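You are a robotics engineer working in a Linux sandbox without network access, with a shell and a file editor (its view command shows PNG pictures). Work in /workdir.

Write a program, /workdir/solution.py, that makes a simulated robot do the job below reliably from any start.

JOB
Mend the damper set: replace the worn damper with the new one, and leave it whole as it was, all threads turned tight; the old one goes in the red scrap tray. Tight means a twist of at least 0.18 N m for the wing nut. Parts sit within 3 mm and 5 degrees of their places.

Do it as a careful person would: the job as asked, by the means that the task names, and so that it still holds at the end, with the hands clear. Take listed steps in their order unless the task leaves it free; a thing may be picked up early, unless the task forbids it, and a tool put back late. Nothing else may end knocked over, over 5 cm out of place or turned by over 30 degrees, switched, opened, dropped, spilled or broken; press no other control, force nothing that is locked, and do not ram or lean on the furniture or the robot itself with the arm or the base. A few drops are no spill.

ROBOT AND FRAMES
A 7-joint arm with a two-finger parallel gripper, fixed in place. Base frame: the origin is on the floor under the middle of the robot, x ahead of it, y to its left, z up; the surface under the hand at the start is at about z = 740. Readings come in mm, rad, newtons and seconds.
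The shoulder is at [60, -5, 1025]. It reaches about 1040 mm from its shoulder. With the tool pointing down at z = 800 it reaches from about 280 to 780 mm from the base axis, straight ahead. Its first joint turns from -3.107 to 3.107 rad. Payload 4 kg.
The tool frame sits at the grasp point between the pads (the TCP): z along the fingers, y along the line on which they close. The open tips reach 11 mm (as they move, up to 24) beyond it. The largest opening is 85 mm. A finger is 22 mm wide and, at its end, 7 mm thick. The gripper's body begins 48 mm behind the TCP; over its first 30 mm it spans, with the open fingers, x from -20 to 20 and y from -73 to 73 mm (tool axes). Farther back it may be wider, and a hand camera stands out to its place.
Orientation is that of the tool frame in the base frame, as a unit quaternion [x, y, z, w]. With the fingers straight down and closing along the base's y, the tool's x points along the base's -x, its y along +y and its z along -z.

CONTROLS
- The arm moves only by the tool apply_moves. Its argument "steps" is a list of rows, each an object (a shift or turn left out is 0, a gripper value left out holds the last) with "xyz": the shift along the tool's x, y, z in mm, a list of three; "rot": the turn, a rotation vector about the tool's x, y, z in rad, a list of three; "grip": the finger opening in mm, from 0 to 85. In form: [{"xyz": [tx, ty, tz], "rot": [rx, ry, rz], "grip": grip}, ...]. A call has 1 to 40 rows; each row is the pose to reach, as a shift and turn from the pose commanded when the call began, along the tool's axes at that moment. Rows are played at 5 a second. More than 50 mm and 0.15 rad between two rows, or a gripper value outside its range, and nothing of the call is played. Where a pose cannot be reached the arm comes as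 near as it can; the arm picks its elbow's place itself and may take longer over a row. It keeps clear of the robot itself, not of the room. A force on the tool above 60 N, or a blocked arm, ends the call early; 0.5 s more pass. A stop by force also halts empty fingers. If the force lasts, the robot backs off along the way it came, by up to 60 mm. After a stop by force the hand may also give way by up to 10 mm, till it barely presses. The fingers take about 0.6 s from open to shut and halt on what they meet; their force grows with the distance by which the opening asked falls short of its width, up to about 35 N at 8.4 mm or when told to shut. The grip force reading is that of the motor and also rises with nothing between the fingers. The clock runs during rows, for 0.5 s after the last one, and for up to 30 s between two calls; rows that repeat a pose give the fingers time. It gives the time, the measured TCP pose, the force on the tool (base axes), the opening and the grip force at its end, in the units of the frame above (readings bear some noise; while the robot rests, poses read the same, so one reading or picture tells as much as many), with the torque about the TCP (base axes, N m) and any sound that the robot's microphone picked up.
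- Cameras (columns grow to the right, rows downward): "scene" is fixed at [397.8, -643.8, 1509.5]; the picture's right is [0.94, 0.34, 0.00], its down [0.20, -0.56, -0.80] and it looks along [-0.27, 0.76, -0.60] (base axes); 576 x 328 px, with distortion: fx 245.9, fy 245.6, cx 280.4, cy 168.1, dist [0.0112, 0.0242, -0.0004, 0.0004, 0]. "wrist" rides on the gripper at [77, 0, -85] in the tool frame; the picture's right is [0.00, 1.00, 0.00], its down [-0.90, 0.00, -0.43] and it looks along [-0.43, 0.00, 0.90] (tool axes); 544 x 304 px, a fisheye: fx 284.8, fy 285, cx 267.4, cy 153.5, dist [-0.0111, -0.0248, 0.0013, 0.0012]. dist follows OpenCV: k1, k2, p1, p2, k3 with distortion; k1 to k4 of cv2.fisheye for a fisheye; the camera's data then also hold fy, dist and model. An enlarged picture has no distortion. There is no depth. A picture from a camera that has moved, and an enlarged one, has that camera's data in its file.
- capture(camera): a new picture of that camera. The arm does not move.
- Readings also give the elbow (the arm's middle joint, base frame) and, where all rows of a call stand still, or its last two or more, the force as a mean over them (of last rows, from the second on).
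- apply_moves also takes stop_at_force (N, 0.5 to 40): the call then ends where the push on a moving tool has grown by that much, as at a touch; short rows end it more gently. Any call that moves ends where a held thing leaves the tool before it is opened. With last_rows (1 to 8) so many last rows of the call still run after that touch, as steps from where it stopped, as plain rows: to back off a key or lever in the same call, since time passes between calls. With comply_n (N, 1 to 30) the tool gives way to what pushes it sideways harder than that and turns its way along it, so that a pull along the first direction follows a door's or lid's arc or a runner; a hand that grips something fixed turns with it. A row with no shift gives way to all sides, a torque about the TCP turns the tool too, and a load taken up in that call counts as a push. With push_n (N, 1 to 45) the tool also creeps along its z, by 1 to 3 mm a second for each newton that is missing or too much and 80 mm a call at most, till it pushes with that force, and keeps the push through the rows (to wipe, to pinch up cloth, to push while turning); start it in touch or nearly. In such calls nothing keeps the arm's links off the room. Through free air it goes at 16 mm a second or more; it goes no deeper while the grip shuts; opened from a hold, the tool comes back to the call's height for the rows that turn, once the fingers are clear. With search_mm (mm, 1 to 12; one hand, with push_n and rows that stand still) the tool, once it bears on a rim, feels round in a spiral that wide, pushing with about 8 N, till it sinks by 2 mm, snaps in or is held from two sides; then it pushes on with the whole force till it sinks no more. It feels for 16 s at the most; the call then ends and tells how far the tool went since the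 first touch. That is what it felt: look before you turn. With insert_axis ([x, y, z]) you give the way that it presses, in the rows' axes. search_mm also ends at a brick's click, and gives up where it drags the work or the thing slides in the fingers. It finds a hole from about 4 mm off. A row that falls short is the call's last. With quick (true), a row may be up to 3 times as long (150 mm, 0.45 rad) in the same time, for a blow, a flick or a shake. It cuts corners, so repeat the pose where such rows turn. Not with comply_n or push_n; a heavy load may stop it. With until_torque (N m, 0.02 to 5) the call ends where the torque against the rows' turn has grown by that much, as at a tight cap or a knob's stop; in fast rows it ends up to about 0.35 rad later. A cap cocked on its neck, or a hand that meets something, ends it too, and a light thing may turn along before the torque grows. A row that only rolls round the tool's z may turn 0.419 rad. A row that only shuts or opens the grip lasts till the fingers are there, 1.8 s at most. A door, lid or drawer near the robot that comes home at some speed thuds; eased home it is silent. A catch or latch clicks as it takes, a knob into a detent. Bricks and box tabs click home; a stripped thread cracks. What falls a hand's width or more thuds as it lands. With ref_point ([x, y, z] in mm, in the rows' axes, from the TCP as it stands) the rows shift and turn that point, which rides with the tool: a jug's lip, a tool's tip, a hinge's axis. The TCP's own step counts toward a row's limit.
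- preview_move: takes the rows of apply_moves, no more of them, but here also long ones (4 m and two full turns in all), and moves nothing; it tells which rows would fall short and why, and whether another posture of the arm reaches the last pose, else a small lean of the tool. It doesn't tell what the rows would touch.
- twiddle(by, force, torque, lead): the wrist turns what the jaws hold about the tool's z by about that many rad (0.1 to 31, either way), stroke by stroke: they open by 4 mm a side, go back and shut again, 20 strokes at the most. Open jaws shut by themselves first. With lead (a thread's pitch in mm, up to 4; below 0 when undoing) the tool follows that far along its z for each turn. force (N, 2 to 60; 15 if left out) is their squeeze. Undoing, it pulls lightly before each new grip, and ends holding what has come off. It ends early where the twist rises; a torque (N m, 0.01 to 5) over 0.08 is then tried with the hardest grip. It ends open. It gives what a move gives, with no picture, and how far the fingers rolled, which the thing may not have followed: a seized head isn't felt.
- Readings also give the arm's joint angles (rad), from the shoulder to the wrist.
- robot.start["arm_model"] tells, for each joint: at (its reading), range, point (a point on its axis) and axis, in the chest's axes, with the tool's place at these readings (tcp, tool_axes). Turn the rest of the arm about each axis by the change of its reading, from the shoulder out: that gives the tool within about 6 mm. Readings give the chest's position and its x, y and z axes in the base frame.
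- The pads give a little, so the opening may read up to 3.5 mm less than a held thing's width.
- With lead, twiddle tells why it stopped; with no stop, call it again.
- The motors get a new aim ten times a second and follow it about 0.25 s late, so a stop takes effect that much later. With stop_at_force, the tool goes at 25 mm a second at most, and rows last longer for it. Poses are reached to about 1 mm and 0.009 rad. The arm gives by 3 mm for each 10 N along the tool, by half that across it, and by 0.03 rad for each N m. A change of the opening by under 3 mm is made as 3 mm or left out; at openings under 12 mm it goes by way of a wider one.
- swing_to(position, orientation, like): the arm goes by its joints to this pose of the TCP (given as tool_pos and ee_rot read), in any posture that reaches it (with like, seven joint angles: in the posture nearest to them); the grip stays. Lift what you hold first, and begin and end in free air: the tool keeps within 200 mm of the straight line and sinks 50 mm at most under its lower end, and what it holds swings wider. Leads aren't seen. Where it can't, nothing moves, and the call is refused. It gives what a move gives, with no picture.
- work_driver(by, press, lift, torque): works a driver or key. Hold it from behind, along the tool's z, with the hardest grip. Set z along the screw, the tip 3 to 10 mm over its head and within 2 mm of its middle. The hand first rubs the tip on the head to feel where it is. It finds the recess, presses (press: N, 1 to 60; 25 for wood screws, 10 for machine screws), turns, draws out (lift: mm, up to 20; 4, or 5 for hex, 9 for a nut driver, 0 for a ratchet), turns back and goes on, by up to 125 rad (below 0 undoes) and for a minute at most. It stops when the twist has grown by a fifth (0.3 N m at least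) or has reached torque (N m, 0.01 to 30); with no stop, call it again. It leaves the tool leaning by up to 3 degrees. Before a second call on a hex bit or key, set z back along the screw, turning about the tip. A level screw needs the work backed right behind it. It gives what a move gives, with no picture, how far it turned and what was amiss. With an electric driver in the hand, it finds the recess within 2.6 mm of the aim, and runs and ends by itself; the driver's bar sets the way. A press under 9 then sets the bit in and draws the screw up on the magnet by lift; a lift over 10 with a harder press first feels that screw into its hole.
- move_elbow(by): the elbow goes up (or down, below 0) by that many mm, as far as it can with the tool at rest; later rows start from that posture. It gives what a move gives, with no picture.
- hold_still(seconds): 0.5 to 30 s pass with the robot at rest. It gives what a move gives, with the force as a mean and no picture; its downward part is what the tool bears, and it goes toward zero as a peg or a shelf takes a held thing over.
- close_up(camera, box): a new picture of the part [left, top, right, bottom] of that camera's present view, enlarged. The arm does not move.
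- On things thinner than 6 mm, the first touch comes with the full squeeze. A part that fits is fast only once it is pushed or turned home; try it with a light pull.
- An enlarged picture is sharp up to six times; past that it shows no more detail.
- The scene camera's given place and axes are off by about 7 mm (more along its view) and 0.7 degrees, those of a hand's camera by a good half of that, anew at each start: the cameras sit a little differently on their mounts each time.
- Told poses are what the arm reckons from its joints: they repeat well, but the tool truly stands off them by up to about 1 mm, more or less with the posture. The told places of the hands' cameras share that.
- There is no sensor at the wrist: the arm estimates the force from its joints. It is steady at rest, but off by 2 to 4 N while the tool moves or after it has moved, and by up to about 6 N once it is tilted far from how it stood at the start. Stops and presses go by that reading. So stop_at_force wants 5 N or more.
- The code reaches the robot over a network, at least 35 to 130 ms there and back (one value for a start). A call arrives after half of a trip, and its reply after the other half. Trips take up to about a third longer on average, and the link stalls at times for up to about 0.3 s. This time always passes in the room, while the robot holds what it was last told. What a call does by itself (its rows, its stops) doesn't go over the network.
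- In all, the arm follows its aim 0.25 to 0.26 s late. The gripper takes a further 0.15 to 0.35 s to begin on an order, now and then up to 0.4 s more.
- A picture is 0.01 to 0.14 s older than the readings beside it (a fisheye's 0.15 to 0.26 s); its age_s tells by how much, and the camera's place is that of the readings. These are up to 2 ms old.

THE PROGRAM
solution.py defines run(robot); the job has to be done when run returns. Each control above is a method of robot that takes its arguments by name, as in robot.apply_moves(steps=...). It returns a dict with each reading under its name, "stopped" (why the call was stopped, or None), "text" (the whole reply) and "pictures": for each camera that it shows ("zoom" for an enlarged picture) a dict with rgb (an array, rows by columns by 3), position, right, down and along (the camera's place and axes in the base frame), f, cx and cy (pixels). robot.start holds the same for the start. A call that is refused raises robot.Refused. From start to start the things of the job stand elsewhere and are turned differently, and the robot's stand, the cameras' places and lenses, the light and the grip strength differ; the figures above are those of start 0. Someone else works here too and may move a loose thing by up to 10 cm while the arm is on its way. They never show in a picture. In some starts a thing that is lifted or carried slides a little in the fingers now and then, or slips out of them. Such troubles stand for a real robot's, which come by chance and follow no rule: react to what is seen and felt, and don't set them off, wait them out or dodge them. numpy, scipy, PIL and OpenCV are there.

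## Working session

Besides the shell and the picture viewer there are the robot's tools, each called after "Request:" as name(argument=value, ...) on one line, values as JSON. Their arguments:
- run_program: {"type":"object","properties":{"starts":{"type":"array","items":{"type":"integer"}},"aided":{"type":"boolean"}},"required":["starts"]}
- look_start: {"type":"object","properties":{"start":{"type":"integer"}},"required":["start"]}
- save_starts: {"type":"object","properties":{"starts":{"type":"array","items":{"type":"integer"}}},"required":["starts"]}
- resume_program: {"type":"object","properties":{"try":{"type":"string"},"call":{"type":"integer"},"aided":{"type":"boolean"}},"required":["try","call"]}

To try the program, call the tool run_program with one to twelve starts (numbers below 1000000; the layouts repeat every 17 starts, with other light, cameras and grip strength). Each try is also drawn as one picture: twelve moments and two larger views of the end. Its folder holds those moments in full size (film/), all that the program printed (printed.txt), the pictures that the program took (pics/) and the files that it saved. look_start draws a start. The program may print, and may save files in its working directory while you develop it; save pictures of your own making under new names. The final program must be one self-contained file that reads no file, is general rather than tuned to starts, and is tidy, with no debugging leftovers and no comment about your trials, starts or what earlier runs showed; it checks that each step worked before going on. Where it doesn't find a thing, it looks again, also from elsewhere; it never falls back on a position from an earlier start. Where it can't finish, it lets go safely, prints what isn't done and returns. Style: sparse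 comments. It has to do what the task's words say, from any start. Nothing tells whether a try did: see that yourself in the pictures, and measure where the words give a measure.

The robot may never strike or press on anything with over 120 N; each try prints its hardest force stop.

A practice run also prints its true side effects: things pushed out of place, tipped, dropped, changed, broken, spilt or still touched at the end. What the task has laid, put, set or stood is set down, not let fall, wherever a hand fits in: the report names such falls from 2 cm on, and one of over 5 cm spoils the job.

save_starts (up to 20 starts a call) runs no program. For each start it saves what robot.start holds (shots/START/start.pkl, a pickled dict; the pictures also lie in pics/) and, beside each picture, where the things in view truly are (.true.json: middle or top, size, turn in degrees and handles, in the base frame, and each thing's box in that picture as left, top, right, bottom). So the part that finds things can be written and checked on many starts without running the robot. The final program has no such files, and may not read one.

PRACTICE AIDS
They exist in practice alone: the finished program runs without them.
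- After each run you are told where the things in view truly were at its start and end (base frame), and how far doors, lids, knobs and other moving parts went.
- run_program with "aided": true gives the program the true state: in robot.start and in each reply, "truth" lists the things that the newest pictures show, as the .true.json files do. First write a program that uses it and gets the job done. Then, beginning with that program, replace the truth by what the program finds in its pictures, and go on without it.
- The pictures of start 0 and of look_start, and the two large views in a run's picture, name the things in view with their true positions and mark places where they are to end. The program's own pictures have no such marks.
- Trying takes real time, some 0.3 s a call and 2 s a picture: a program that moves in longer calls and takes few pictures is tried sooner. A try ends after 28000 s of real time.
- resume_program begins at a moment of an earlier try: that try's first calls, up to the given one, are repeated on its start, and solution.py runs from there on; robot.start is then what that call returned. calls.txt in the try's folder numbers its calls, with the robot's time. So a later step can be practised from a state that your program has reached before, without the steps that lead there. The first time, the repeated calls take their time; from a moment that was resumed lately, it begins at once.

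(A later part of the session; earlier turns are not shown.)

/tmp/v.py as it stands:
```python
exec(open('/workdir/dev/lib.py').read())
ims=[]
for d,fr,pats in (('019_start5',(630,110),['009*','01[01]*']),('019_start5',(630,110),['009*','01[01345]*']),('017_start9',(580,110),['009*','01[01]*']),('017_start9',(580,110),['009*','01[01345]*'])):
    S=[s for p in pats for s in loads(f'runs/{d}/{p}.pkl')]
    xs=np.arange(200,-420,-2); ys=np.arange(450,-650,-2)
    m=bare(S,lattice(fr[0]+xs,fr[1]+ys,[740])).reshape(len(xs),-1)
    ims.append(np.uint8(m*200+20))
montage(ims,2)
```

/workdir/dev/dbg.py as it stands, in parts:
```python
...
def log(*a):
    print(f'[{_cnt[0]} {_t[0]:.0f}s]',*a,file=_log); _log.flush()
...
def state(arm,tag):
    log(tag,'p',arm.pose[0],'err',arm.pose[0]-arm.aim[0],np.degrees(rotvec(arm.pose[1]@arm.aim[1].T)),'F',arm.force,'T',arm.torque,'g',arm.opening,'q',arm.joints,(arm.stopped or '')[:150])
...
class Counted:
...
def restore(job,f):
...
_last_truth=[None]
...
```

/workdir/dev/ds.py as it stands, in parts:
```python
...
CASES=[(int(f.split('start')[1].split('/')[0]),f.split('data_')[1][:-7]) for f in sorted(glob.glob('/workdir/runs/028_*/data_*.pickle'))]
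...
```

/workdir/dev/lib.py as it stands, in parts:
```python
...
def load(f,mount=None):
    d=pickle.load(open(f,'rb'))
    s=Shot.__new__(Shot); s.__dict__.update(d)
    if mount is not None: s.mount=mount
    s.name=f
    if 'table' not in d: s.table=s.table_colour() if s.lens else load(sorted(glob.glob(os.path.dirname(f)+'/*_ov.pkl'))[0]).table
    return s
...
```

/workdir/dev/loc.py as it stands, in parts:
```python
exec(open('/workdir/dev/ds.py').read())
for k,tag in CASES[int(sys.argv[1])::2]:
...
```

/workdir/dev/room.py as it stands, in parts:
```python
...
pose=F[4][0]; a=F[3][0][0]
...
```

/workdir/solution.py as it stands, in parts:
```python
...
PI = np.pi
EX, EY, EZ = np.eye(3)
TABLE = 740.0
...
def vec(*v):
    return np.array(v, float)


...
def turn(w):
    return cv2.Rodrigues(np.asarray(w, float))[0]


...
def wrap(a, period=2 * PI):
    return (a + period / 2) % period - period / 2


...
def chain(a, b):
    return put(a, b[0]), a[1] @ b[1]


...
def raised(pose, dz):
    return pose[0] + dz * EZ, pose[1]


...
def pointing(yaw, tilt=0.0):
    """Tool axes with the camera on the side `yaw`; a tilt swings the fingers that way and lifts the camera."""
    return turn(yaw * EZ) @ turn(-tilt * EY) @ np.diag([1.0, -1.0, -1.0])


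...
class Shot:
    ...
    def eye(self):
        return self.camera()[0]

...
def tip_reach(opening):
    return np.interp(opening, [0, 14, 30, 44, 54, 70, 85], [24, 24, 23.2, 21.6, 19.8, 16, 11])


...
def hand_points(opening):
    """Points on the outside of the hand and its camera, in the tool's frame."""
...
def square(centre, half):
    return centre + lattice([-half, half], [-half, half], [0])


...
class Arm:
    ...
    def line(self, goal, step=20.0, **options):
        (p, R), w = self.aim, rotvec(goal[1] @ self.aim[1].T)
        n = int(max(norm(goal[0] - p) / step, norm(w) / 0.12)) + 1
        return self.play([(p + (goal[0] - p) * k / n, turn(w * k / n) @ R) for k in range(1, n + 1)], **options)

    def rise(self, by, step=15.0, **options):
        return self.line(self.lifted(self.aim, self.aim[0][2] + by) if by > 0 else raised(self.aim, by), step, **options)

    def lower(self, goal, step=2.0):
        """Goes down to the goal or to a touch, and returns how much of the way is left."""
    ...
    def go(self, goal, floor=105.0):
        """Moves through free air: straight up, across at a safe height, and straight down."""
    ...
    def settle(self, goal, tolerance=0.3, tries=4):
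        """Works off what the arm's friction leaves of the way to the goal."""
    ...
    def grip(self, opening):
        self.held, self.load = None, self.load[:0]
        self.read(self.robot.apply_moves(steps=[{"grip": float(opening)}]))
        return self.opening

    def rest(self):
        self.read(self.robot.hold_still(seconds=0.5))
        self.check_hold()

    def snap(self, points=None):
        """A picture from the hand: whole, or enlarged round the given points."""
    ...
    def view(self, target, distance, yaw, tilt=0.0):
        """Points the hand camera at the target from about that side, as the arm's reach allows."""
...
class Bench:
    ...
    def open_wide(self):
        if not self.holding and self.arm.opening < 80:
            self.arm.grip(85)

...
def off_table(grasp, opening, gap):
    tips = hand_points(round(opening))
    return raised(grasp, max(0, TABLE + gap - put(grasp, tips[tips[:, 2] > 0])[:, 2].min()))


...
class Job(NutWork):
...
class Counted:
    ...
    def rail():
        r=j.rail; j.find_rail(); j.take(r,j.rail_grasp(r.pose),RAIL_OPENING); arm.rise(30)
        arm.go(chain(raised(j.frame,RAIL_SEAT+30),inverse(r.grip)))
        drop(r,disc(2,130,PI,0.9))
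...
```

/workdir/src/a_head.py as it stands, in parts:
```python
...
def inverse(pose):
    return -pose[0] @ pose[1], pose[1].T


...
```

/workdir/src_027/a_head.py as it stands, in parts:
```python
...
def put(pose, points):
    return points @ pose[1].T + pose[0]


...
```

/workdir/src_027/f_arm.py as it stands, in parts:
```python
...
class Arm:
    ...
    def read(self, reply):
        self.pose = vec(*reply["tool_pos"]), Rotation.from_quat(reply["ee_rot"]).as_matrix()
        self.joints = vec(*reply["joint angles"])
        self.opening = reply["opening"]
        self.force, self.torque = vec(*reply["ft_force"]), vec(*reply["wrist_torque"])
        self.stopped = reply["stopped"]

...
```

View /workdir/start0/pics/000_scene.png

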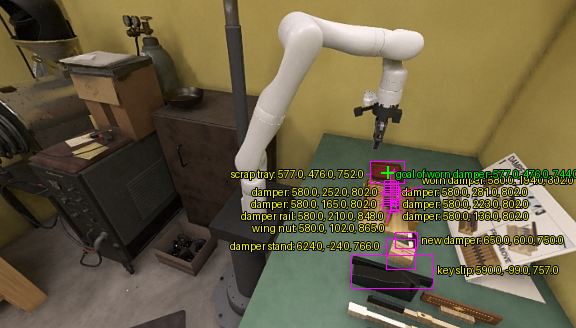

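```bash
cd /workdir && for d in runs/027_start*; do echo "== $d"; grep -n 'left the\|TROUBLE' $d/log.txt | cut -c1-220 | head -6; done; ls runs/028_start0 | head -80 | tr '\n' ' '
```

```text
== runs/027_start1
28:[57 96s] TROUBLE reach_for<take<ready_damper the new damper is not where it was
== runs/027_start3
== runs/027_start4
48:[128 210s] TROUBLE lay<ready_damper<attempt something is in the way of the new damper
158:[441 719s] STOP play<go<lay stopped in row 7: the held thing left the tool; the commanded pose is now the measured one
159:[441 719s] TROUBLE check_hold<play<go a part slipped out of the fingers
170:[472 764s] TROUBLE find_rail<rail_off<attempt the rail is nowhere to be seen
182:[506 811s] TROUBLE find_rail<rail_off<attempt the rail is nowhere to be seen
194:[543 864s] TROUBLE find_rail<rail_off<attempt the rail is nowhere to be seen
== runs/027_start5
264:[693 1108s] TROUBLE reach_for<take<nut_on the wing nut is not where it was
== runs/027_start6
27:[54 98s] TROUBLE go<reach_for<take the way down is barred
37:[90 159s] TROUBLE go<lay<ready_damper the way up is barred
== runs/027_start7
94:[260 412s] TROUBLE check_hold<rest<snap a part slipped out of the fingers
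203:[594 914s] TROUBLE rail_back<attempt<run the rail does not go over its studs
214:[619 937s] TROUBLE rail_back<attempt<run the rail does not go over its studs
224:[644 960s] TROUBLE rail_back<attempt<run the rail does not go over its studs
227:[652 968s] TROUBLE go<rail_back<attempt the way down is barred
== runs/027_start8
== runs/027_start9
149:[405 627s] STOP play<go<lay stopped in row 6: the held thing left the tool; the commanded pose is now the measured one
150:[405 627s] TROUBLE check_hold<play<go a part slipped out of the fingers
170:[487 759s] TROUBLE find_rail<rail_off<attempt the rail is nowhere to be seen
188:[565 886s] TROUBLE find_rail<rail_off<attempt the rail is nowhere to be seen
209:[645 1010s] TROUBLE find_rail<rail_off<attempt the rail is nowhere to be seen
001_first_shots.pkl 002_spot_set.pkl 003_spot_set.pkl 004_calibrate.pkl 005_calibrate.pkl 006_calibrate.pkl 007_calibrate.pkl 008_calibrate.pkl 009_calibrate.pkl 010_calibrate.pkl 011_calibrate.pkl 012_calibrate.pkl 013_calibrate.pkl 014_survey.pkl 015_survey.pkl 016_survey.pkl 017_search.pkl 018_look_round.pkl 019_look_round.pkl 020_measure_damper.pkl 021_free_spot.pkl 022_reach_for.pkl 023_look_in_hand.pkl 024_look_in_hand.pkl 025_search.pkl 026_look_round.pkl 027_look_round.pkl 028_measure_damper.pkl 029_reach_for.pkl 030_look_in_hand.pkl 031_look_in_hand.pkl 032_search.pkl 033_look_round.pkl 034_look_round.pkl 035_measure_damper.pkl 036_look_round.pkl 037_look_round.pkl 038_reach_for.pkl 039_look_round.pkl 040_look_round.pkl 041_reach_for.pkl 042_record.pkl 043_record.pkl 044_record.pkl 045_record.pkl 046_record.pkl 047_record.pkl 048_record.pkl 049_record.pkl 050_look_round.pkl 051_look_round.pkl 052_record.pkl 053_look_round.pkl 054_look_round.pkl 055_record.pkl 056_free_spot.pkl 057_reach_for.pkl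 058_look_in_hand.pkl 059_look_in_hand.pkl 060_look_round.pkl 061_look_round.pkl 062_reach_for.pkl 063_search.pkl 064_look_round.pkl 065_look_round.pkl 066_measure_damper.pkl 067_reach_for.pkl 068_look_in_hand.pkl 069_record.pkl 070_record.pkl 071_record.pkl 072_record.pkl 073_record.pkl 074_record.pkl 075_record.pkl 076_record.pkl 077_look_round.pkl 078_look_round.pkl 079_record.pkl 080_look_round.pkl 
```

```bash
cd /workdir && cat dev/v.py && python3 dev/v.py 028_start0 3 5 7 9 11 13 14 15 16 21
```

```text
exec(open('/workdir/dev/lib.py').read())
run=sys.argv[1]; cols=int(sys.argv[2]); nos=list(map(int,sys.argv[3:]))
F=fits('/workdir/runs/'+run)
ims=[]
for n in nos:
    s=load(glob.glob(f'/workdir/runs/{run}/{n:03d}_*.pkl')[0]); im=bgr(s)
    k=600/max(im.shape[:2]); im=cv2.resize(im,None,fx=k,fy=k,interpolation=cv2.INTER_AREA if k<1 else cv2.INTER_CUBIC)
    cv2.putText(im,str(n),(5,20),0,0.7,(0,255,255),2); ims.append(im)
montage(ims,cols)
```

View /workdir/pics/a.png

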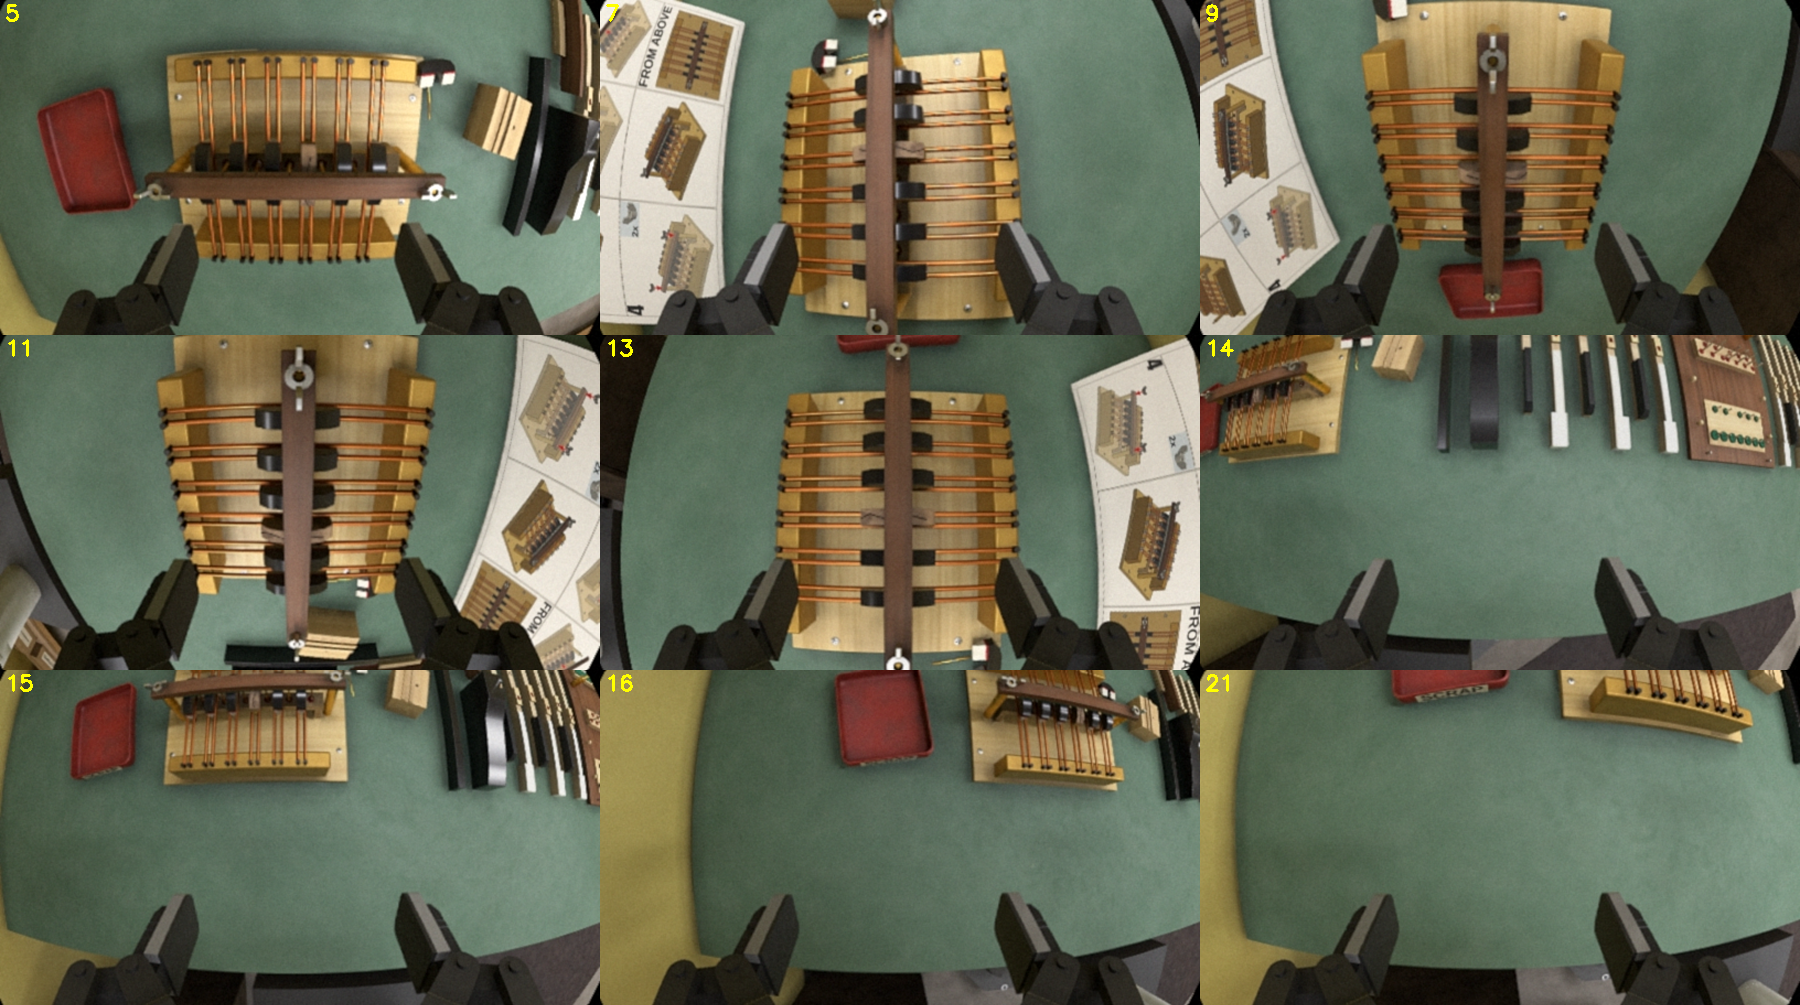

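```bash
cd /workdir && grep -n 'TROUBLE\|SWING\|go \|STOP' runs/028_start16/log.txt | sed 's/ F \[[^]]*\] T \[[^]]*\]//; s/  */ /g' | cut -c1-260 | head -30; echo; grep -n 'TROUBLE\|SWING\|go \|STOP' runs/028_start6/log.txt | sed 's/ F \[[^]]*\] T \[[^]]*\]//; s/  */ /g' | cut -c1-330 | head -12; python3 - <<'E'
import pickle
s=pickle.load(open('/workdir/shots/0/start.pkl','rb'));print(s['arm_model'])
E
```

```text
8:[21 29s] go view<calibrate<prepare p [584.3 252.8 953.7] err [ 1.41 -2.64 -0.06] [ 0. 0.36 -0.45] g 85.3 q [ 0.31 0.69 -0.12 1.19 -0.07 1.22 -1.96] 
21:[44 66s] go view<survey<prepare p [ 355.6 249.1 1070.9] err [0.07 0.24 0.04] [ 0.17 0.13 -0.04] g 85.3 q [-0.83 -0.09 -1.67 1.86 0.29 0.98 -0.98] 
22:[50 74s] go view<survey<prepare p [ 353.4 559.2 1070.9] err [-0.42 0.34 0.04] [0.15 0.13 0.07] g 85.3 q [-1.85 -0.68 -3.04 0.89 0.35 1.41 -1.24] 
25:[55 82s] go view<search<find_damper p [533.5 99.7 962.2] err [-0.04 -0.14 0.4 ] [-0.05 -0.31 -0.09] g 85.3 q [-2.78 -0.26 -2.96 1.95 0.07 0.52 -0.24] 
27:[60 90s] go view<look_round<measure_damper p [456.9 140.8 907.4] err [-0.08 0.16 0.17] [-0.05 -0.16 -0.23] g 85.3 q [-2.52 -0.46 -2.72 1.78 -0.16 0.95 -1.71] 
28:[65 99s] go view<look_round<measure_damper p [457.1 195.1 908.1] err [ 0.42 -0.25 0.87] [-0.11 -0.17 0.17] g 85.3 q [-2.49 -0.47 -2.75 1.75 -0.27 0.95 1.45] 
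32:[70 108s] go view<measure_damper<find_damper p [421.8 167.7 906. ] err [ 0.55 -0.11 0.13] [-0.05 -0.34 -0.09] g 85.3 q [-1.92 -0.3 -2.33 2.26 -0.04 0.26 -0.44] 
33:[75 116s] go view<free_spot<ready_damper p [286.3 427.6 962.1] err [ 0.14 -0.88 -0.21] [-0.04 -0.4 -0.09] g 85.3 q [-1.6 -0.44 -2.76 1.69 0.28 0.91 -1.36] 
35:[82 125s] go reach_for<take<ready_damper p [445.4 176.3 794.4] err [ 0.58 -0.34 0.38] [-0.03 -0.11 -0.1 ] g 65.9 q [-2.29 -0.73 -2.65 1.82 -0.15 0.74 -0.52] 
41:[98 150s] go lay<ready_damper<attempt p [319.2 423.4 773.6] err [-0.34 -0.61 -0.47] [ 0.18 0.18 -0.25] g 55.4 q [-2.38 -1.14 -2.72 1.39 -1.05 1.55 2.79] 
43:[102 155s] STOP play<line<lower stopped in row 11: the force on the tool changed by as much as was asked; the commanded pose now lies on the row's line, as far along as the tool got
45:[106 159s] let go new damper [309.23 428.33 758.73] rv[117.6 63.2 29. ]
46:[112 168s] TROUBLE swing<go<view the arm finds no way: it found no way there; nothing moved
47:[116 176s] TROUBLE swing<go<view the arm finds no way: it found no way there; nothing moved
48:[120 183s] go view<search<find_damper p [280.1 428.1 891.6] err [ 0.41 -0.07 -0.22] [ 0.13 -0.06 0.18] g 85.0 q [-1.61 -0.54 -2.8 1.8 0.35 0.71 -1.5 ] 
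50:[125 190s] go view<look_round<measure_damper p [302.2 450.6 879.6] err [0.56 0.46 0.06] [ 0.38 -0.17 0.09] g 85.0 q [-1.94 -0.62 -2.85 1.58 -0.25 0.93 0.76] 
51:[130 200s] go view<look_round<measure_damper p [302.1 418.9 879.2] err [ 0.28 0.38 -0.34] [ 0.11 -0.32 -0.15] g 85.0 q [-1.97 -0.62 -2.88 1.58 -0.13 1. -2.46] 
55:[135 208s] go view<measure_damper<find_damper p [268.1 431.2 905.5] err [ 0.45 0.06 -0.37] [ 0.17 0.13 -0.04] g 85.0 q [-1.68 -0.5 -2.98 1.8 0.51 0.79 -1.67] 
56:[142 225s] go reach_for<take<ready_damper p [311.2 428.6 789.2] err [ 0.71 0.15 -0.3 ] [ 0.08 -0.11 -0.12] g 65.9 q [-2.08 -0.82 -2.71 1.66 -0.79 0.96 2.26] 
62:[157 242s] go lay<ready_damper<attempt p [312.4 423.9 774.6] err [ 0.24 -0.18 -0.21] [0.06 0.35 0.28] g 54.4 q [-2.19 -0.8 -2.77 1.85 -1.11 0.83 2.33] 
64:[161 246s] STOP play<line<lower stopped in row 10: the force on the tool changed by as much as was asked; the commanded pose now lies on the row's line, as far along as the tool got
66:[165 250s] let go new damper [309.19 429.14 757.05] rv[126.2 38.6 17.3]
67:[170 257s] TROUBLE swing<go<view the arm finds no way: it found no way there; nothing moved
68:[174 264s] TROUBLE swing<go<view the arm finds no way: it found no way there; nothing moved

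8:[26 36s] go view<calibrate<prepare p [ 352.8 -584.4 938. ] err [ 0.79 0.55 -1.33] [0.33 0.11 0.16] g 85.1 q [-1.18 1.04 -0.47 0.57 0.48 1.65 0.93] 
28:[72 114s] TROUBLE swing<go<reach_for the arm finds no way: it found no way there; nothing moved
35:[97 159s] TROUBLE reach_for<take<ready_damper the new damper is not where it was
47:[143 229s] STOP play<line<lower stopped in row 9: the force on the tool changed by as much as was asked; the commanded pose now lies on the row's line, as far along as the tool got
49:[147 234s] let go new damper [ 370. -370.79 752.46] rv[98.2 98.1 44.9]
60:[183 293s] STOP play<line<lower stopped in row 7: the force on the tool changed by as much as was asked; the commanded pose now lies on the row's line, as far along as the tool got
62:[187 298s] let go new damper [ 370.15 -371.22 756.41] rv[105.6 -86.4 -39.9]
72:[224 360s] STOP play<line<lower stopped in row 10: the force on the tool changed by as much as was asked; the commanded pose now lies on the row's line, as far along as the tool got
74:[228 365s] let go new damper [ 369.41 -371. 753.77] rv[-109.3 72.7 -36.6]
75:[239 387s] SWING go<view<search p [ 369.7 -340.6 1013.7] err [ 0.44 0.86 -0.83] [ 0.06 0.02 -0.22] g 85.1 q [-0.6 0.23 0.01 1.8 0.43 0.91 -1.19] 
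119:[354 592s] let go wing nut [ 191.16 -575.35 877.3 ] rv[-0.1 -0.1 13.4]
120:[360 603s] go view<look_round<see_nut p [ 413. -579.8 932.1] err [ 1.47 0.68 -1.01] [-0.35 -0. -0.08] g 85.1 q [-1.09 1.01 -0.16 0.59 0.1 1.51 1. ] 
{'at': [0.02251, 0.39985, -0.63321, 1.35839, 0.23387, 1.45822, 2.49809], 'range': [[-3.05433, 3.05433], [-2.19911, 2.19911], [-3.05433, 3.05433], [0.03491, 2.53073], [-3.05433, 3.05433], [-2.04204, 2.04204], [-3.05433, 3.05433]], 'point': [[60.0, 0.0, -128.4], [60.1, -5.4, 0.0], [142.1, -9.9, 193.8], [220.4, -3.0, 389.0], [382.5, 126.4, 367.1], [466.6, 189.7, 355.1], [466.4, 189.8, 187.7]], 'axis': [[0.0, 0.0, 1.0], [-0.0225, 0.9997, 0.0], [-0.3892, -0.0088, -0.9211], [-0.5631, 0.7937, 0.2303], [-0.7947, -0.5964, 0.1125], [-0.6003, 0.7998, 0.0], [0.0002, 0.0001, 1.0]], 'slides': [False, False, False, False, False, False, False], 'tcp': [466.4, 189.8, 45.6], 'tool_axes': [[-1.0, -0.0003, 0.0002], [-0.0003, 1.0, -0.0001], [-0.0002, -0.0001, -1.0]]}
```

```bash
cd /workdir && grep -h DROP runs/028_start*/log.txt | sed 's/  */ /g' | cut -d' ' -f4- | sort; cat > /tmp/a.py <<'E'
exec(open('/workdir/dev/ds.py').read())
for k,tag in CASES:
    if tag!='nuts': continue
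    D=pickle.load(open(f'/workdir/runs/028_start{k}/data_{tag}.pickle','rb'))
    for p in D['parts']:
        try: G,pose,s=pickle.load(open(f"/tmp/loc_{k}_{p['shots'][0]:03d}.pickle",'rb'))
        except Exception as e: continue
        print(k,'up',pose[1][2],round(s,2),put(inverse(D['frame']),pose[0]))
E
python3 /tmp/a.py
```

```text
damper rail [-120.93 8. 130.46] -> [-122.4 12.46 7.43] -89.0 0
damper rail [-25.29 16.12 130.07] -> [-41.3 48.56 92.83] -65.0 133
damper rail [-26.13 -18.51 129.48] -> [-43.01 -32.1 87.76] -99.0 10
damper rail [-37.56 -34.64 129.94] -> [-37.15 -33.04 80.57] -135.0 0
damper rail [-65.31 0.68 130.22] -> [-65.13 1.54 82.27] 179.0 0
damper rail [-84.82 9.77 130.84] -> [-143.12 8.59 8.03] -98.0 90
damper rail [-90.98 -20.45 129.58] -> [-61.95 -21. 80.9 ] -81.0 180
damper rail [-91.58 -87.43 130.47] -> [-61.32 -99.56 76.77] -175.0 171
new damper [ 0.09 -10.44 159.8 ] -> [-47.05 -16.61 83.84] 131.0 90
new damper [ 0.2 -10.16 160.34] -> [ 0.4 -15.42 60.66] -135.0 1
new damper [-210. 60.29 9.2 ] -> [-202.21 39.29 11.83] -150.0 90
new damper [-44.34 -29.07 161.21] -> [-63.31 -4.7 83.32] -138.0 105
new damper [-50.58 -30.02 161.62] -> [-30.66 59.89 73.85] -175.0 90
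new damper [-58.68 16.89 161.34] -> [-57.41 13.62 61.83] -89.0 8
new damper [-60.94 -6.38 161.1 ] -> [-62.95 -11.02 69.8 ] -90.0 56
new damper [-64.65 -10.26 161.44] -> [-53.94 54.26 92.03] -88.0 119
wing nut [ -10.78 -117.64 136.7 ] -> [ -55.27 -102.04 18.92] 75.0 121
wing nut [ -18.15 -174.67 137.48] -> [ -18.84 -174.78 8.18] -108.0 0
wing nut [ -2.29 183.01 136.48] -> [ -3. 182.18 8.29] 113.0 0
wing nut [ -21.97 -137.4 137.16] -> [ -44.96 -152.43 8.85] -29.0 62
wing nut [ -27.68 -167.88 136.91] -> [ -27.41 -167.6 7.51] -117.0 0
wing nut [ -3.7 112.48 136.76] -> [-83.36 152.3 7.48] 4.0 0
wing nut [ -4.29 159.66 136.61] -> [-57.88 150.45 10.25] 63.0 16
wing nut [ -40.67 -129.71 136.36] -> [ -40.71 -129.9 21.56] -152.0 0
wing nut [ -6. 122.14 124.73] -> [-38.12 164.19 6.64] 128.0 121
wing nut [ -6.19 -119.63 137.28] -> [-108.81 -266.2 9.32] 18.0 0
wing nut [ -6.91 141.14 135.51] -> [-31.37 151.87 5.82] 17.0 90
wing nut [ -64.75 -145.15 136.54] -> [ -38.04 -172.83 6.39] 62.0 90
wing nut [ -8.29 129.68 136.84] -> [-28.61 237.51 9.81] 176.0 90
wing nut [ 1.24 -119.6 136.45] -> [ -3.62 -212.14 5.55] 96.0 90
wing nut [ 10.24 153.56 119.84] -> [ 9.37 152.19 9.04] 10.0 0
wing nut [ 2.47 -167.86 136.66] -> [ 2.5 -167.72 7.76] 160.0 0
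wing nut [-10.71 116.07 136.28] -> [-37.58 113.41 19.95] -8.0 90
wing nut [-19.29 145.88 137.15] -> [ 11.57 161.82 4.95] 51.0 121
worn damper [ 1.35 22.25 158.11] -> [ 1.06 17.22 89.91] -174.0 51
worn damper [ 5.28 127.13 160.02] -> [-87.38 176.13 10.02] 130.0 90
worn damper [-10.24 46.22 158.75] -> [ 14.69 168.71 16.79] 90.0 78
worn damper [-22.57 38.37 158.98] -> [-53.14 -62.73 83.77] -23.0 90
worn damper [-32.9 170.02 159.87] -> [ -5.39 314.81 36.68] 141.0 180
worn damper [-38.65 72.35 160.29] -> [-269.79 120.64 12.13] 163.0 90
worn damper [-79.08 103.08 159.68] -> [ -3.81 181.43 16.83] -91.0 102
worn damper [-86.04 138.66 160.36] -> [-91.96 196.39 16.45] 89.0 93
0 up [-0.33 -0.94 -0.02] 0.68 [ -12.92 -213.3     6.22]
0 up [-0.   -0.85 -0.52] 0.8 [  5.12 166.54  10.3 ]
1 up [0.   0.01 1.  ] 0.76 [   1.85 -167.86   -0.12]
1 up [-0.34 -0.94 -0.02] 0.62 [-46.51 114.53  20.34]
11 up [0.57 0.67 0.47] 0.71 [ -38.57 -146.74    5.81]
11 up [-0.33 -0.94 -0.01] 0.83 [-29.7  228.77  10.51]
12 up [0. 0. 1.] 0.74 [ -40.95 -129.78   13.69]
12 up [-0.01  0.01  1.  ] 0.74 [-83.52 151.99  -0.36]
13 up [-0.01  0.    1.  ] 0.75 [ -18.42 -175.29   -0.4 ]
13 up [0. 0. 1.] 0.79 [ -2.69 181.93  -0.28]
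15 up [ 0.33 -0.94 -0.01] 0.74 [ -29.54 -177.4     5.75]
15 up [ 0.    0.85 -0.52] 0.69 [-31.49 168.81  11.08]
2 up [ 0.01 -0.    1.  ] 0.74 [ -27.61 -167.88   -0.61]
2 up [-0.18 -0.2   0.96] 0.9 [-56.55 147.46   2.06]
3 up [-0.01  0.85 -0.52] 0.72 [-63.12 -99.46  24.47]
3 up [ 0.34  0.94 -0.01] 0.74 [-28.72 144.1    6.28]
6 up [-0.02  0.01  1.  ] 0.77 [-107.75 -265.6     0.48]
6 up [-0.01 -0.    1.  ] 0.72 [ 10.4  153.6   -0.02]
```

```bash
cd /workdir && cat dev/e4.py; ls runs/027_start1/state*; head -5 runs/027_start1/calls.txt; grep -n 'SAVED' runs/027_start1/log.txt; grep -n 'let go rail' runs/027_start1/log.txt; grep -n 'SAVED' runs/027_start3/log.txt; python3 -c "
import json;print(json.load(open('/workdir/shots/0/pics/000_wrist.true.json'))['things'][:14])" | cut -c1-2500
```

```text
def run(robot):
    j=Job(Counted(robot)); restore(j,'/workdir/runs/024_start9/state_three_722.pickle')
    arm=j.arm; goal=j.goal; nut=j.nuts[0]
    for k in range(6):
        arm.spin(-PI,-0.5,0.4)
        arm.grip(NUT_OPENING); arm.spin(PI); j.close_on(nut,14)
    tru(j,'nut'); save(j,'nine')
    n=0
    for k in range(3):
        for i in range(20):
            arm.spin(-PI/20,-0.025,0.08); 
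            log(arm.reply['text'][-200:].replace('\n',' ')) if i==0 and k==0 else None
            if abs(arm.torque[2])>0.25:
                n+=1; tru(j,'nut')
            if n>12: return
        arm.grip(NUT_OPENING); arm.spin(PI); j.close_on(nut,14)
runs/027_start1/state_new_in_540.pickle
runs/027_start1/state_nut_off0_279.pickle
runs/027_start1/state_nut_off1_395.pickle
runs/027_start1/state_nut_on0_701.pickle
runs/027_start1/state_nut_on1_809.pickle
runs/027_start1/state_prepare_34.pickle
runs/027_start1/state_rail_back_579.pickle
runs/027_start1/state_rail_off_426.pickle
runs/027_start1/state_ready_damper_160.pickle
runs/027_start1/state_worn_out_470.pickle
1 1.1 s hold_still
2 1.1 s capture
3 6.7 s apply_moves
4 7.8 s hold_still
5 7.9 s capture
20:[34 56s] SAVED prepare
60:[160 258s] SAVED ready_damper
106:[279 445s] SAVED nut_off0
150:[395 630s] SAVED nut_off1
162:[426 673s] SAVED rail_off
177:[470 739s] SAVED worn_out
197:[540 846s] SAVED new_in
210:[579 891s] SAVED rail_back
279:[701 1094s] SAVED nut_on0
338:[809 1291s] SAVED nut_on1
161:[425 672s] let go rail [ 409.1  -250.23  741.76] rv[ -0.   -0.1 -89.8]
209:[578 890s] let go rail [ 259.79 -580.55  841.49] rv[ -0.3   0.3 -90. ]
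20:[37 62s] SAVED prepare
53:[157 253s] SAVED ready_damper
98:[275 436s] SAVED nut_off0
140:[389 626s] SAVED nut_off1
152:[422 668s] SAVED rail_off
167:[463 727s] SAVED worn_out
188:[532 819s] SAVED new_in
201:[569 862s] SAVED rail_back
275:[697 1065s] SAVED nut_on0
344:[820 1273s] SAVED nut_on1
[{'name': 'damper', 'centre': [580.0, 281.0, 802.0], 'size': [22.0, 54.0, 69.0], 'yaw': -90.0, 'tilt': 0, 'foot_top_z': [767.0, 836.0], 'box': [323, 154, 344, 177]}, {'name': 'damper', 'centre': [580.0, 252.0, 802.0], 'size': [22.0, 54.0, 69.0], 'yaw': -90.0, 'tilt': 0, 'foot_top_z': [767.0, 836.0], 'box': [303, 154, 323, 177]}, {'name': 'damper', 'centre': [580.0, 223.0, 802.0], 'size': [22.0, 54.0, 69.0], 'yaw': -90.0, 'tilt': 0, 'foot_top_z': [767.0, 836.0], 'box': [285, 154, 302, 178]}, {'name': 'new damper', 'centre': [650.0, 60.0, 750.0], 'size': [22.0, 54.0, 69.0], 'yaw': 94.0, 'tilt': 88, 'foot_top_z': [729.0, 771.0], 'box': [179, 170, 210, 211]}, {'name': 'damper', 'centre': [580.0, 165.0, 802.0], 'size': [22.0, 54.0, 69.0], 'yaw': -90.0, 'tilt': 0, 'foot_top_z': [767.0, 836.0], 'box': [243, 154, 258, 196]}, {'name': 'damper', 'centre': [580.0, 136.0, 802.0], 'size': [22.0, 54.0, 69.0], 'yaw': -90.0, 'tilt': 0, 'foot_top_z': [767.0, 836.0], 'box': [222, 154, 237, 177]}, {'name': 'damper rail', 'centre': [580.0, 210.0, 848.0], 'size': [242.0, 18.0, 16.0], 'yaw': -90.0, 'tilt': 0, 'foot_top_z': [840.0, 856.0], 'box': [189, 176, 375, 195]}, {'name': 'wing nut', 'centre': [580.0, 318.0, 865.0], 'size': [32.0, 14.0, 18.0], 'yaw': -90.0, 'tilt': 0, 'foot_top_z': [856.0, 874.0], 'box': [355, 182, 381, 196]}, {'name': 'wing nut', 'centre': [580.0, 102.0, 865.0], 'size': [32.0, 14.0, 18.0], 'yaw': -90.0, 'tilt': 0, 'foot_top_z': [856.0, 874.0], 'box': [185, 185, 211, 198]}, {'name':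 'worn damper', 'centre': [580.0, 194.0, 802.0], 'size': [22.0, 54.0, 69.0], 'yaw': -90.0, 'tilt': 0, 'foot_top_z': [767.0, 836.0], 'box': [263, 154, 279, 178]}, {'name': 'red scrap tray', 'top': [577.0, 476.0, 744.0], 'size': [120.0, 140.0], 'yaw': 97.0}, {'name': 'damper stand', 'centre': [624.0, -24.0, 766.0], 'size': [54.0, 70.0, 52.0], 'yaw': -103.0, 'tilt': 0, 'foot_top_z': [740.0, 792.0], 'box': [125, 154, 164, 209]}, {'name': 'key slip', 'centre': [590.0, -99.0, 757.0], 'size': [243.0, 13.0, 34.0], 'yaw': 0.0, 'tilt': 0, 'foot_top_z': [740.0, 774.0], 'box': [86, 90, 129, 222]}, {'name': 'scrap tray', 'centre': [577.0, 476.0, 752.0], 'size': [130.0, 150.0, 25.0], 'yaw': -83.0, 'tilt': 0, 'foot_top_z': [740.0, 765.0], 'box': [392, 104, 463, 196]}]
```

```bash
cd /workdir && cat > dev/e6.py <<'E'
def run(robot):
    j=Job(Counted(robot)); restore(j,'/workdir/runs/027_start3/state_rail_off_422.pickle')
    arm=j.arm; p=j.rail.pose[0]
    def see():
        j.open_wide(); arm.view(p,250,j.ahead+PI/2,0.1); arm.snap(square(p,130))
        t=[t for t in _last_truth[0] if t['name']=='damper rail'][0]
        log('RAIL',t['centre'],t['yaw'],t['tilt']); return t
    t=see()
    for skew,depth,lay,sgn in ((0.0,5,0.75,1),(0.3,-3,0.75,-1),(0.3,0,0.75,1),(0.45,0,0.62,-1),(0.45,-2,0.65,1),(0.35,-2,0.75,1),(0.35,-2,0.75,1),(0.35,-2,0.75,1)):
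        c=vec(*t['centre']); p=c
        yaw=np.radians(t['yaw']); yaw=j.ahead+PI/2+wrap(yaw-j.ahead-PI/2,PI)
        ax=vec(np.cos(yaw),np.sin(yaw),0); c=vec(*c[:2],TABLE+8.9+1)
        R=turn(-sgn*skew*ax)@pointing(yaw)
        g=c+R[:,2]*(depth-tip_reach(18)),R
        g=off_table(g,30,1.4)
        arm.grip(32); arm.go(raised(g,25)); log('left',arm.lower(g,4.0)); arm.settle(g,0.4,2)
        arm.grip(0); arm.rest(); log('trial',skew,depth,lay,'opening',arm.opening)
        arm.rise(30); arm.snap(square(c+30*EZ,25)); log('  lifted',[(t['centre'],t['tilt']) for t in _last_truth[0] if t['name']=='damper rail'],arm.opening)
        W=turn(sgn*(skew+lay)*ax); m=c+30*EZ
        arm.line((m+W@(arm.aim[0]-m),W@arm.aim[1])); arm.snap(square(m,25)); log('  turned',[(t['centre'],t['tilt']) for t in _last_truth[0] if t['name']=='damper rail'],arm.opening)
        arm.rise(-15); arm.lower(raised(arm.aim,-22),1.5); arm.rest(); arm.aim=raised(arm.pose,0.3)
        arm.snap(square(c,25)); log('  down',[(t['centre'],t['tilt']) for t in _last_truth[0] if t['name']=='damper rail'],arm.opening, 'hand low',put(arm.pose,hand_points(20))[:,2].min()-TABLE)
        arm.grip(arm.opening+10); state(arm,'open')
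        arm.line(chain(arm.aim,(-20*EZ,np.eye(3))),5.0); arm.rise(30)
        t=see()
E
cat src_027/*.py dev/dbg.py dev/e6.py > solution.py
```

```text
(no output)
```

Request:
resume_program(try="027_start3", call=422, aided=true)

```text
start 3: the program ran to its end; ended at 966 s after 259 calls; force stops 0; side effects: none; picture: runs/029_start3/film.png
truly, at the start (base frame, mm): damper middle [680.0, 232.0, 802.0], turned -90.0 degrees; damper middle [680.0, 203.0, 802.0], turned -90.0 degrees; damper middle [680.0, 174.0, 802.0], turned -90.0 degrees; new damper middle [565.0, -73.0, 751.0], turned -44.0 degrees; damper middle [680.0, 116.0, 802.0], turned -90.0 degrees; damper middle [680.0, 87.0, 802.0], turned -90.0 degrees; damper rail middle [680.0, 160.0, 848.0], turned -90.0 degrees; wing nut middle [680.0, 268.0, 865.0], turned -90.0 degrees; wing nut middle [680.0, 52.0, 865.0], turned -90.0 degrees; worn damper middle [680.0, 145.0, 802.0], turned -90.0 degrees; red scrap tray top [662.0, 395.0, 744.0], turned 85.0 degrees; bass key block middle [662.0, -207.0, 784.0], turned -90.0 degrees; damper stand middle [702.0, -45.0, 766.0], turned -116.0 degrees; key slip middle [690.0, -149.0, 757.0], turned 0.0 degrees
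truly, at the end (base frame, mm): damper middle [680.0, 232.0, 802.0], turned -90.0 degrees; damper middle [680.0, 203.0, 802.0], turned -90.0 degrees; damper middle [680.0, 174.0, 802.0], turned -90.0 degrees; new damper middle [485.0, 223.0, 751.0], turned -56.0 degrees; damper middle [680.0, 116.0, 802.0], turned -90.0 degrees; damper middle [680.0, 87.0, 802.0], turned -90.0 degrees; damper rail middle [507.0, -202.0, 748.0], turned -87.0 degrees; wing nut middle [501.0, 129.0, 749.0], turned 109.0 degrees; wing nut middle [502.0, 10.0, 749.0], turned -99.0 degrees; worn damper middle [680.0, 145.0, 802.0], turned -90.0 degrees; red scrap tray top [662.0, 395.0, 744.0], turned 85.0 degrees; bass key block middle [670.0, -207.0, 784.0], turned -89.0 degrees; key slip middle [690.0, -149.0, 757.0], turned 0.0 degrees; damper stand middle [702.0, -45.0, 766.0], turned -116.0 degrees; natural key middle [740.0, -311.0, 755.0], turned -90.0 degrees; sharp key middle [766.0, -268.0, 759.0], turned -90.0 degrees
```

```bash
cd /workdir && grep 'RAIL\|trial\|lifted\|turned\|down\|open p\|TROUBLE' runs/029_start3/log.txt | sed 's/  */ /g; s/ err.*F / F /; s/ T \[.*//' | cut -c1-150; python3 dev/v.py 029_start3 4 2 3 4 5 6 7 8 9 14 15 16 17
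```

```text
[427 673s] RAIL [471.0, -201.0, 748.0] -90.0 0
[436 684s] trial 0.0 5 0.75 opening 18.1
[439 686s] lifted [([470.0, -200.0, 778.0], 0)] 18.1
[442 689s] turned [([469.0, -201.0, 779.0], 43)] 18.1
[451 698s] down [([471.0, -201.0, 767.0], 41)] 18.1 hand low 12.452003431883327
[452 700s] open p [ 484.2 -201.7 781.8] F [ 1.3 -1.3 1.6]
[460 708s] RAIL [448.0, -201.0, 749.0] -90.0 90
[469 719s] trial 0.3 -3 0.75 opening 16.7
[472 721s] lifted [([449.0, -201.0, 779.0], 86)] 16.7
[475 725s] turned [([449.0, -201.0, 780.0], 146)] 16.7
[482 733s] down [([450.0, -202.0, 752.0], 146)] 16.7 hand low 1.8352193860251873
[483 734s] open p [ 430.3 -200.8 771.1] F [0.7 3.2 0.9]
[496 754s] RAIL [445.0, -201.0, 748.0] -90.0 180
[504 764s] trial 0.3 0 0.75 opening 18.1
[507 766s] lifted [([446.0, -200.0, 777.0], 175)] 17.7
[510 770s] turned [([444.0, -200.0, 779.0], 125)] 17.7
[517 778s] down [([444.0, -201.0, 752.0], 125)] 17.7 hand low 1.3352193860251873
[518 779s] open p [ 462.1 -201.3 770.6] F [ 1.9 -0.6 3.2]
[525 786s] RAIL [451.0, -201.0, 749.0] -90.0 90
[533 797s] trial 0.45 0 0.62 opening 17.3
[536 799s] lifted [([450.0, -200.0, 777.0], 78)] 16.7
[539 802s] turned [([454.0, -201.0, 778.0], 138)] 16.7
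[546 810s] down [([453.0, -201.0, 752.0], 138)] 16.7 hand low 3.876989160257267
[547 811s] open p [ 436.2 -201.1 773.4] F [1.4 2.6 3.4]
[561 834s] RAIL [446.0, -201.0, 748.0] -90.0 180
[569 844s] trial 0.45 -2 0.65 opening 0.0
[572 846s] lifted [([466.0, -202.0, 748.0], 180)] 0.0
[575 850s] turned [([466.0, -202.0, 748.0], 180)] 0.0
[582 858s] down [([466.0, -202.0, 748.0], 180)] 0.0 hand low 7.0327484444409265
[583 859s] open p [ 462.9 -202. 778.9] F [ 2.4 -1.1 5. ]
[590 867s] RAIL [470.0, -202.0, 748.0] -88.0 180
[598 877s] trial 0.35 -2 0.75 opening 0.0
[601 879s] lifted [([483.0, -202.0, 748.0], 180)] 0.0
[604 883s] turned [([483.0, -202.0, 748.0], 180)] 0.0
[611 889s] down [([483.0, -202.0, 748.0], 180)] 0.0 hand low 16.400509491527487
[612 890s] open p [ 488.7 -201.7 785.8] F [ 1.2 -0.2 3.2]
[620 899s] RAIL [483.0, -202.0, 748.0] -89.0 180
[628 909s] trial 0.35 -2 0.75 opening 0.0
[631 911s] lifted [([493.0, -202.0, 748.0], 180)] 0.0
[634 916s] turned [([493.0, -202.0, 748.0], 180)] 0.0
[643 924s] down [([493.0, -202.0, 748.0], 180)] 0.0 hand low 17.635316443286683
[644 926s] open p [ 502. -201. 786.9] F [-0.3 1.1 6.5]
[652 935s] RAIL [493.0, -202.0, 748.0] -89.0 180
[660 944s] trial 0.35 -2 0.75 opening 0.0
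[663 947s] lifted [([507.0, -202.0, 748.0], 180)] 0.0
[666 950s] turned [([507.0, -202.0, 748.0], 180)] 0.0
[673 956s] down [([507.0, -202.0, 748.0], 180)] 0.0 hand low 19.322144963653614
[674 958s] open p [ 513.6 -203. 789.1] F [1.3 1.2 5.2]
[681 966s] RAIL [507.0, -202.0, 748.0] -87.0 180Traceback (most recent call last):
  File "/workdir/dev/v.py", line 3, in <module>
    F=fits('/workdir/runs/'+run)
  File "<string>", line 36, in fits
FileNotFoundError: [Errno 2] No such file or directory: '/workdir/runs/029_start3/fits.pickle'
```

View /workdir/pics/a.png

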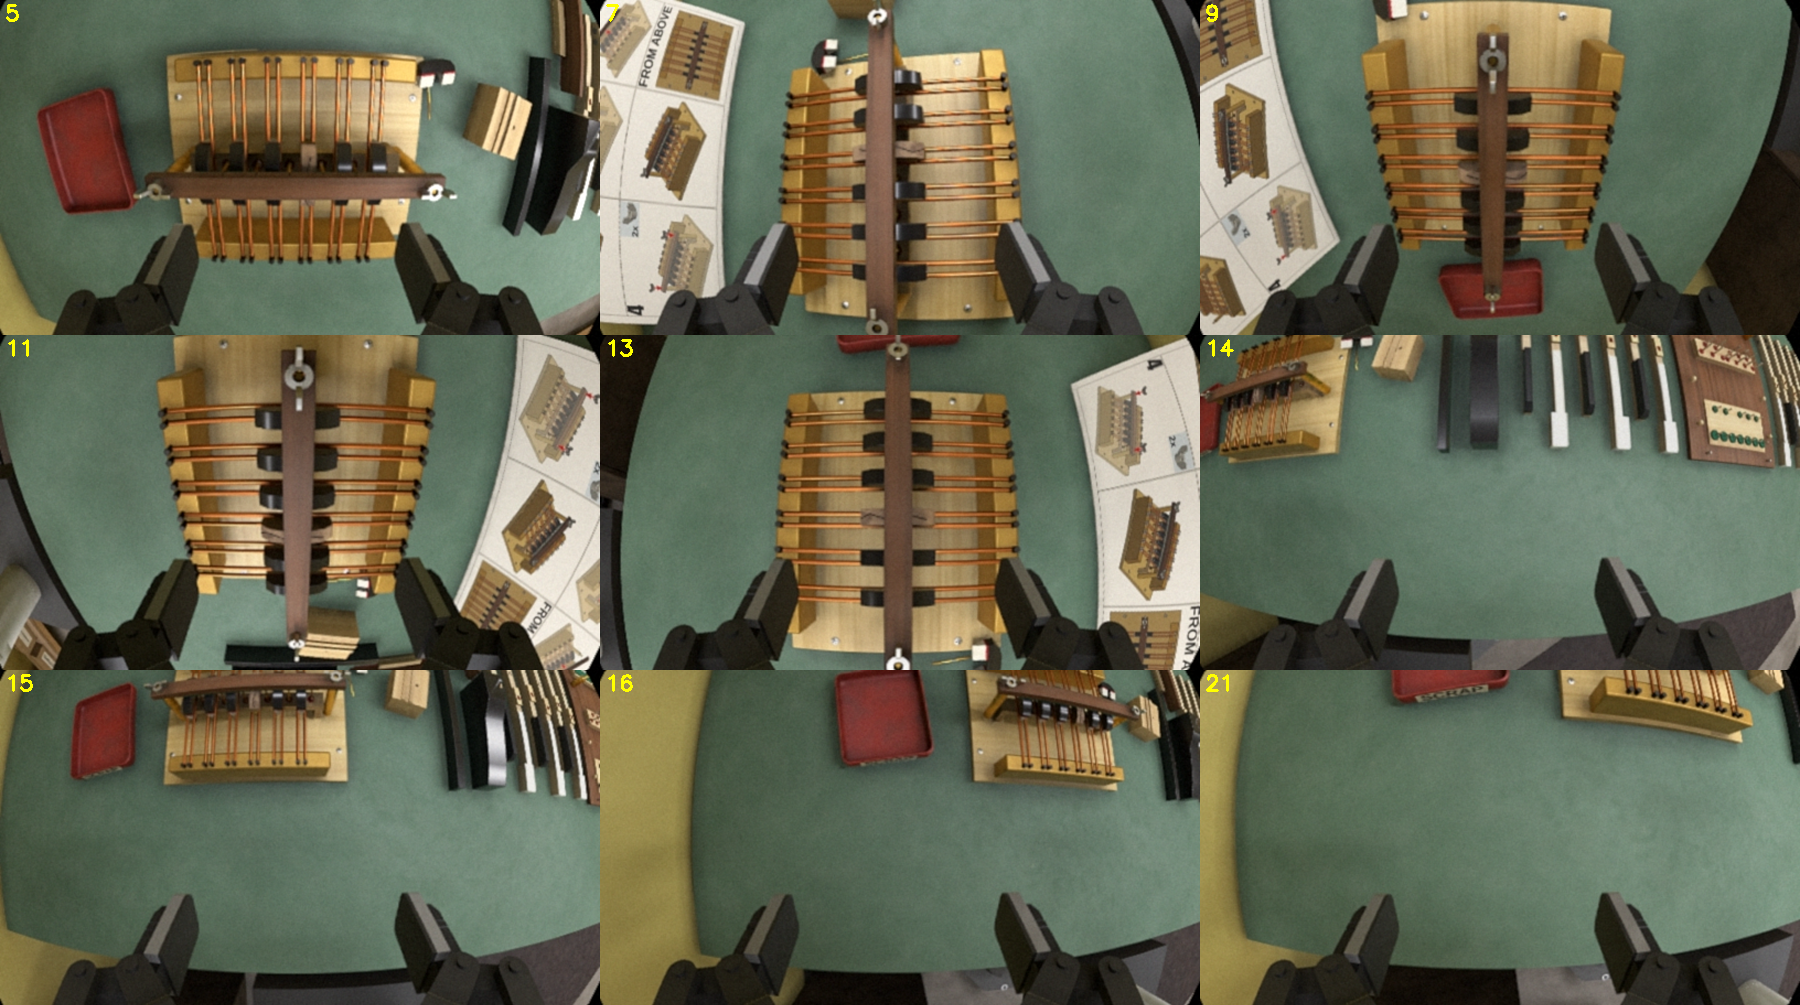

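```bash
cd /workdir && sed -n '66,78p' runs/028_start6/calls.txt; sed -n '24,31p' runs/028_start6/log.txt | cut -c1-260; sed -n '108,120p' runs/028_start16/calls.txt; ls runs/028_start6 | grep -v 'pkl\|pickle'; grep -c SWING runs/02[678]*/log.txt; grep -h 'finds no way' runs/*/log.txt | cut -d' ' -f3- | sort | uniq -c
```

```text
66 104.3 s apply_moves
67 105.1 s apply_moves
68 106.2 s hold_still
69 106.4 s capture
70 107.8 s apply_moves
71 113.4 s apply_moves
72 114.2 s apply_moves
73 115.5 s apply_moves
74 116.9 s apply_moves
75 121.8 s apply_moves
76 122.9 s hold_still
77 123.1 s close_up
78 127.3 s apply_moves
[62 93s]   scan measure_damper<find_damper<ready_damper 18 [(0.98, array([  71., -576.]))]
[62 93s]   scan measure_damper<find_damper<ready_damper 19 [(0.99, array([  74., -577.]))]
[62 93s]   fit best:measure_damper<find_damper<ready_damper DAMPER [18, 19] 0.64 [  67.65 -566.03  755.72] rv[  25.4 -114.4 -112.2]
[69 106s] spot new damper [ 369.67 -371.15  740.  ] [-210.   60.    0.]
[72 114s] TROUBLE swing<go<reach_for the arm finds no way: it found no way there; nothing moved
[77 123s]   scan search<find_damper<ready_damper 22 [(0.99, array([  74., -577.])), (0.48, array([ 105., -560.])), (0.46, array([  41., -593.]))]
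[84 137s]   scan measure_damper<find_damper<ready_damper 23 [(0.98, array([  71., -577.]))]
[84 137s]   scan measure_damper<find_damper<ready_damper 24 [(1.0, array([  74., -577.]))]
108 161.2 s apply_moves
109 162.2 s apply_moves
110 163.7 s move_elbow
111 165.7 s apply_moves
112 168.4 s swing_to
113 169.5 s apply_moves
114 171.4 s move_elbow
115 175.5 s apply_moves
116 176.4 s apply_moves
117 177.5 s apply_moves
118 179.0 s move_elbow
119 181.4 s apply_moves
120 182.6 s move_elbow
calls.txt
film
film.png
log.txt
pics
printed.txt
solution.py
runs/026_start0/log.txt:1
runs/026_start1/log.txt:0
runs/026_start11/log.txt:2
runs/026_start2/log.txt:1
runs/027_start1/log.txt:1
runs/027_start3/log.txt:2
runs/027_start4/log.txt:3
runs/027_start5/log.txt:1
runs/027_start6/log.txt:1
runs/027_start7/log.txt:2
runs/027_start8/log.txt:1
runs/027_start9/log.txt:2
runs/028_start0/log.txt:3
runs/028_start1/log.txt:1
runs/028_start10/log.txt:0
runs/028_start11/log.txt:1
runs/028_start12/log.txt:2
runs/028_start13/log.txt:1
runs/028_start14/log.txt:1
runs/028_start15/log.txt:1
runs/028_start16/log.txt:0
runs/028_start2/log.txt:2
runs/028_start3/log.txt:1
runs/028_start6/log.txt:1
      8 TROUBLE swing<go<new_in the arm finds no way: it found no way there; nothing moved
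      1 TROUBLE swing<go<reach_for the arm finds no way: it found no way there; nothing moved
      4 TROUBLE swing<go<view the arm finds no way: it found no way there; nothing moved
```

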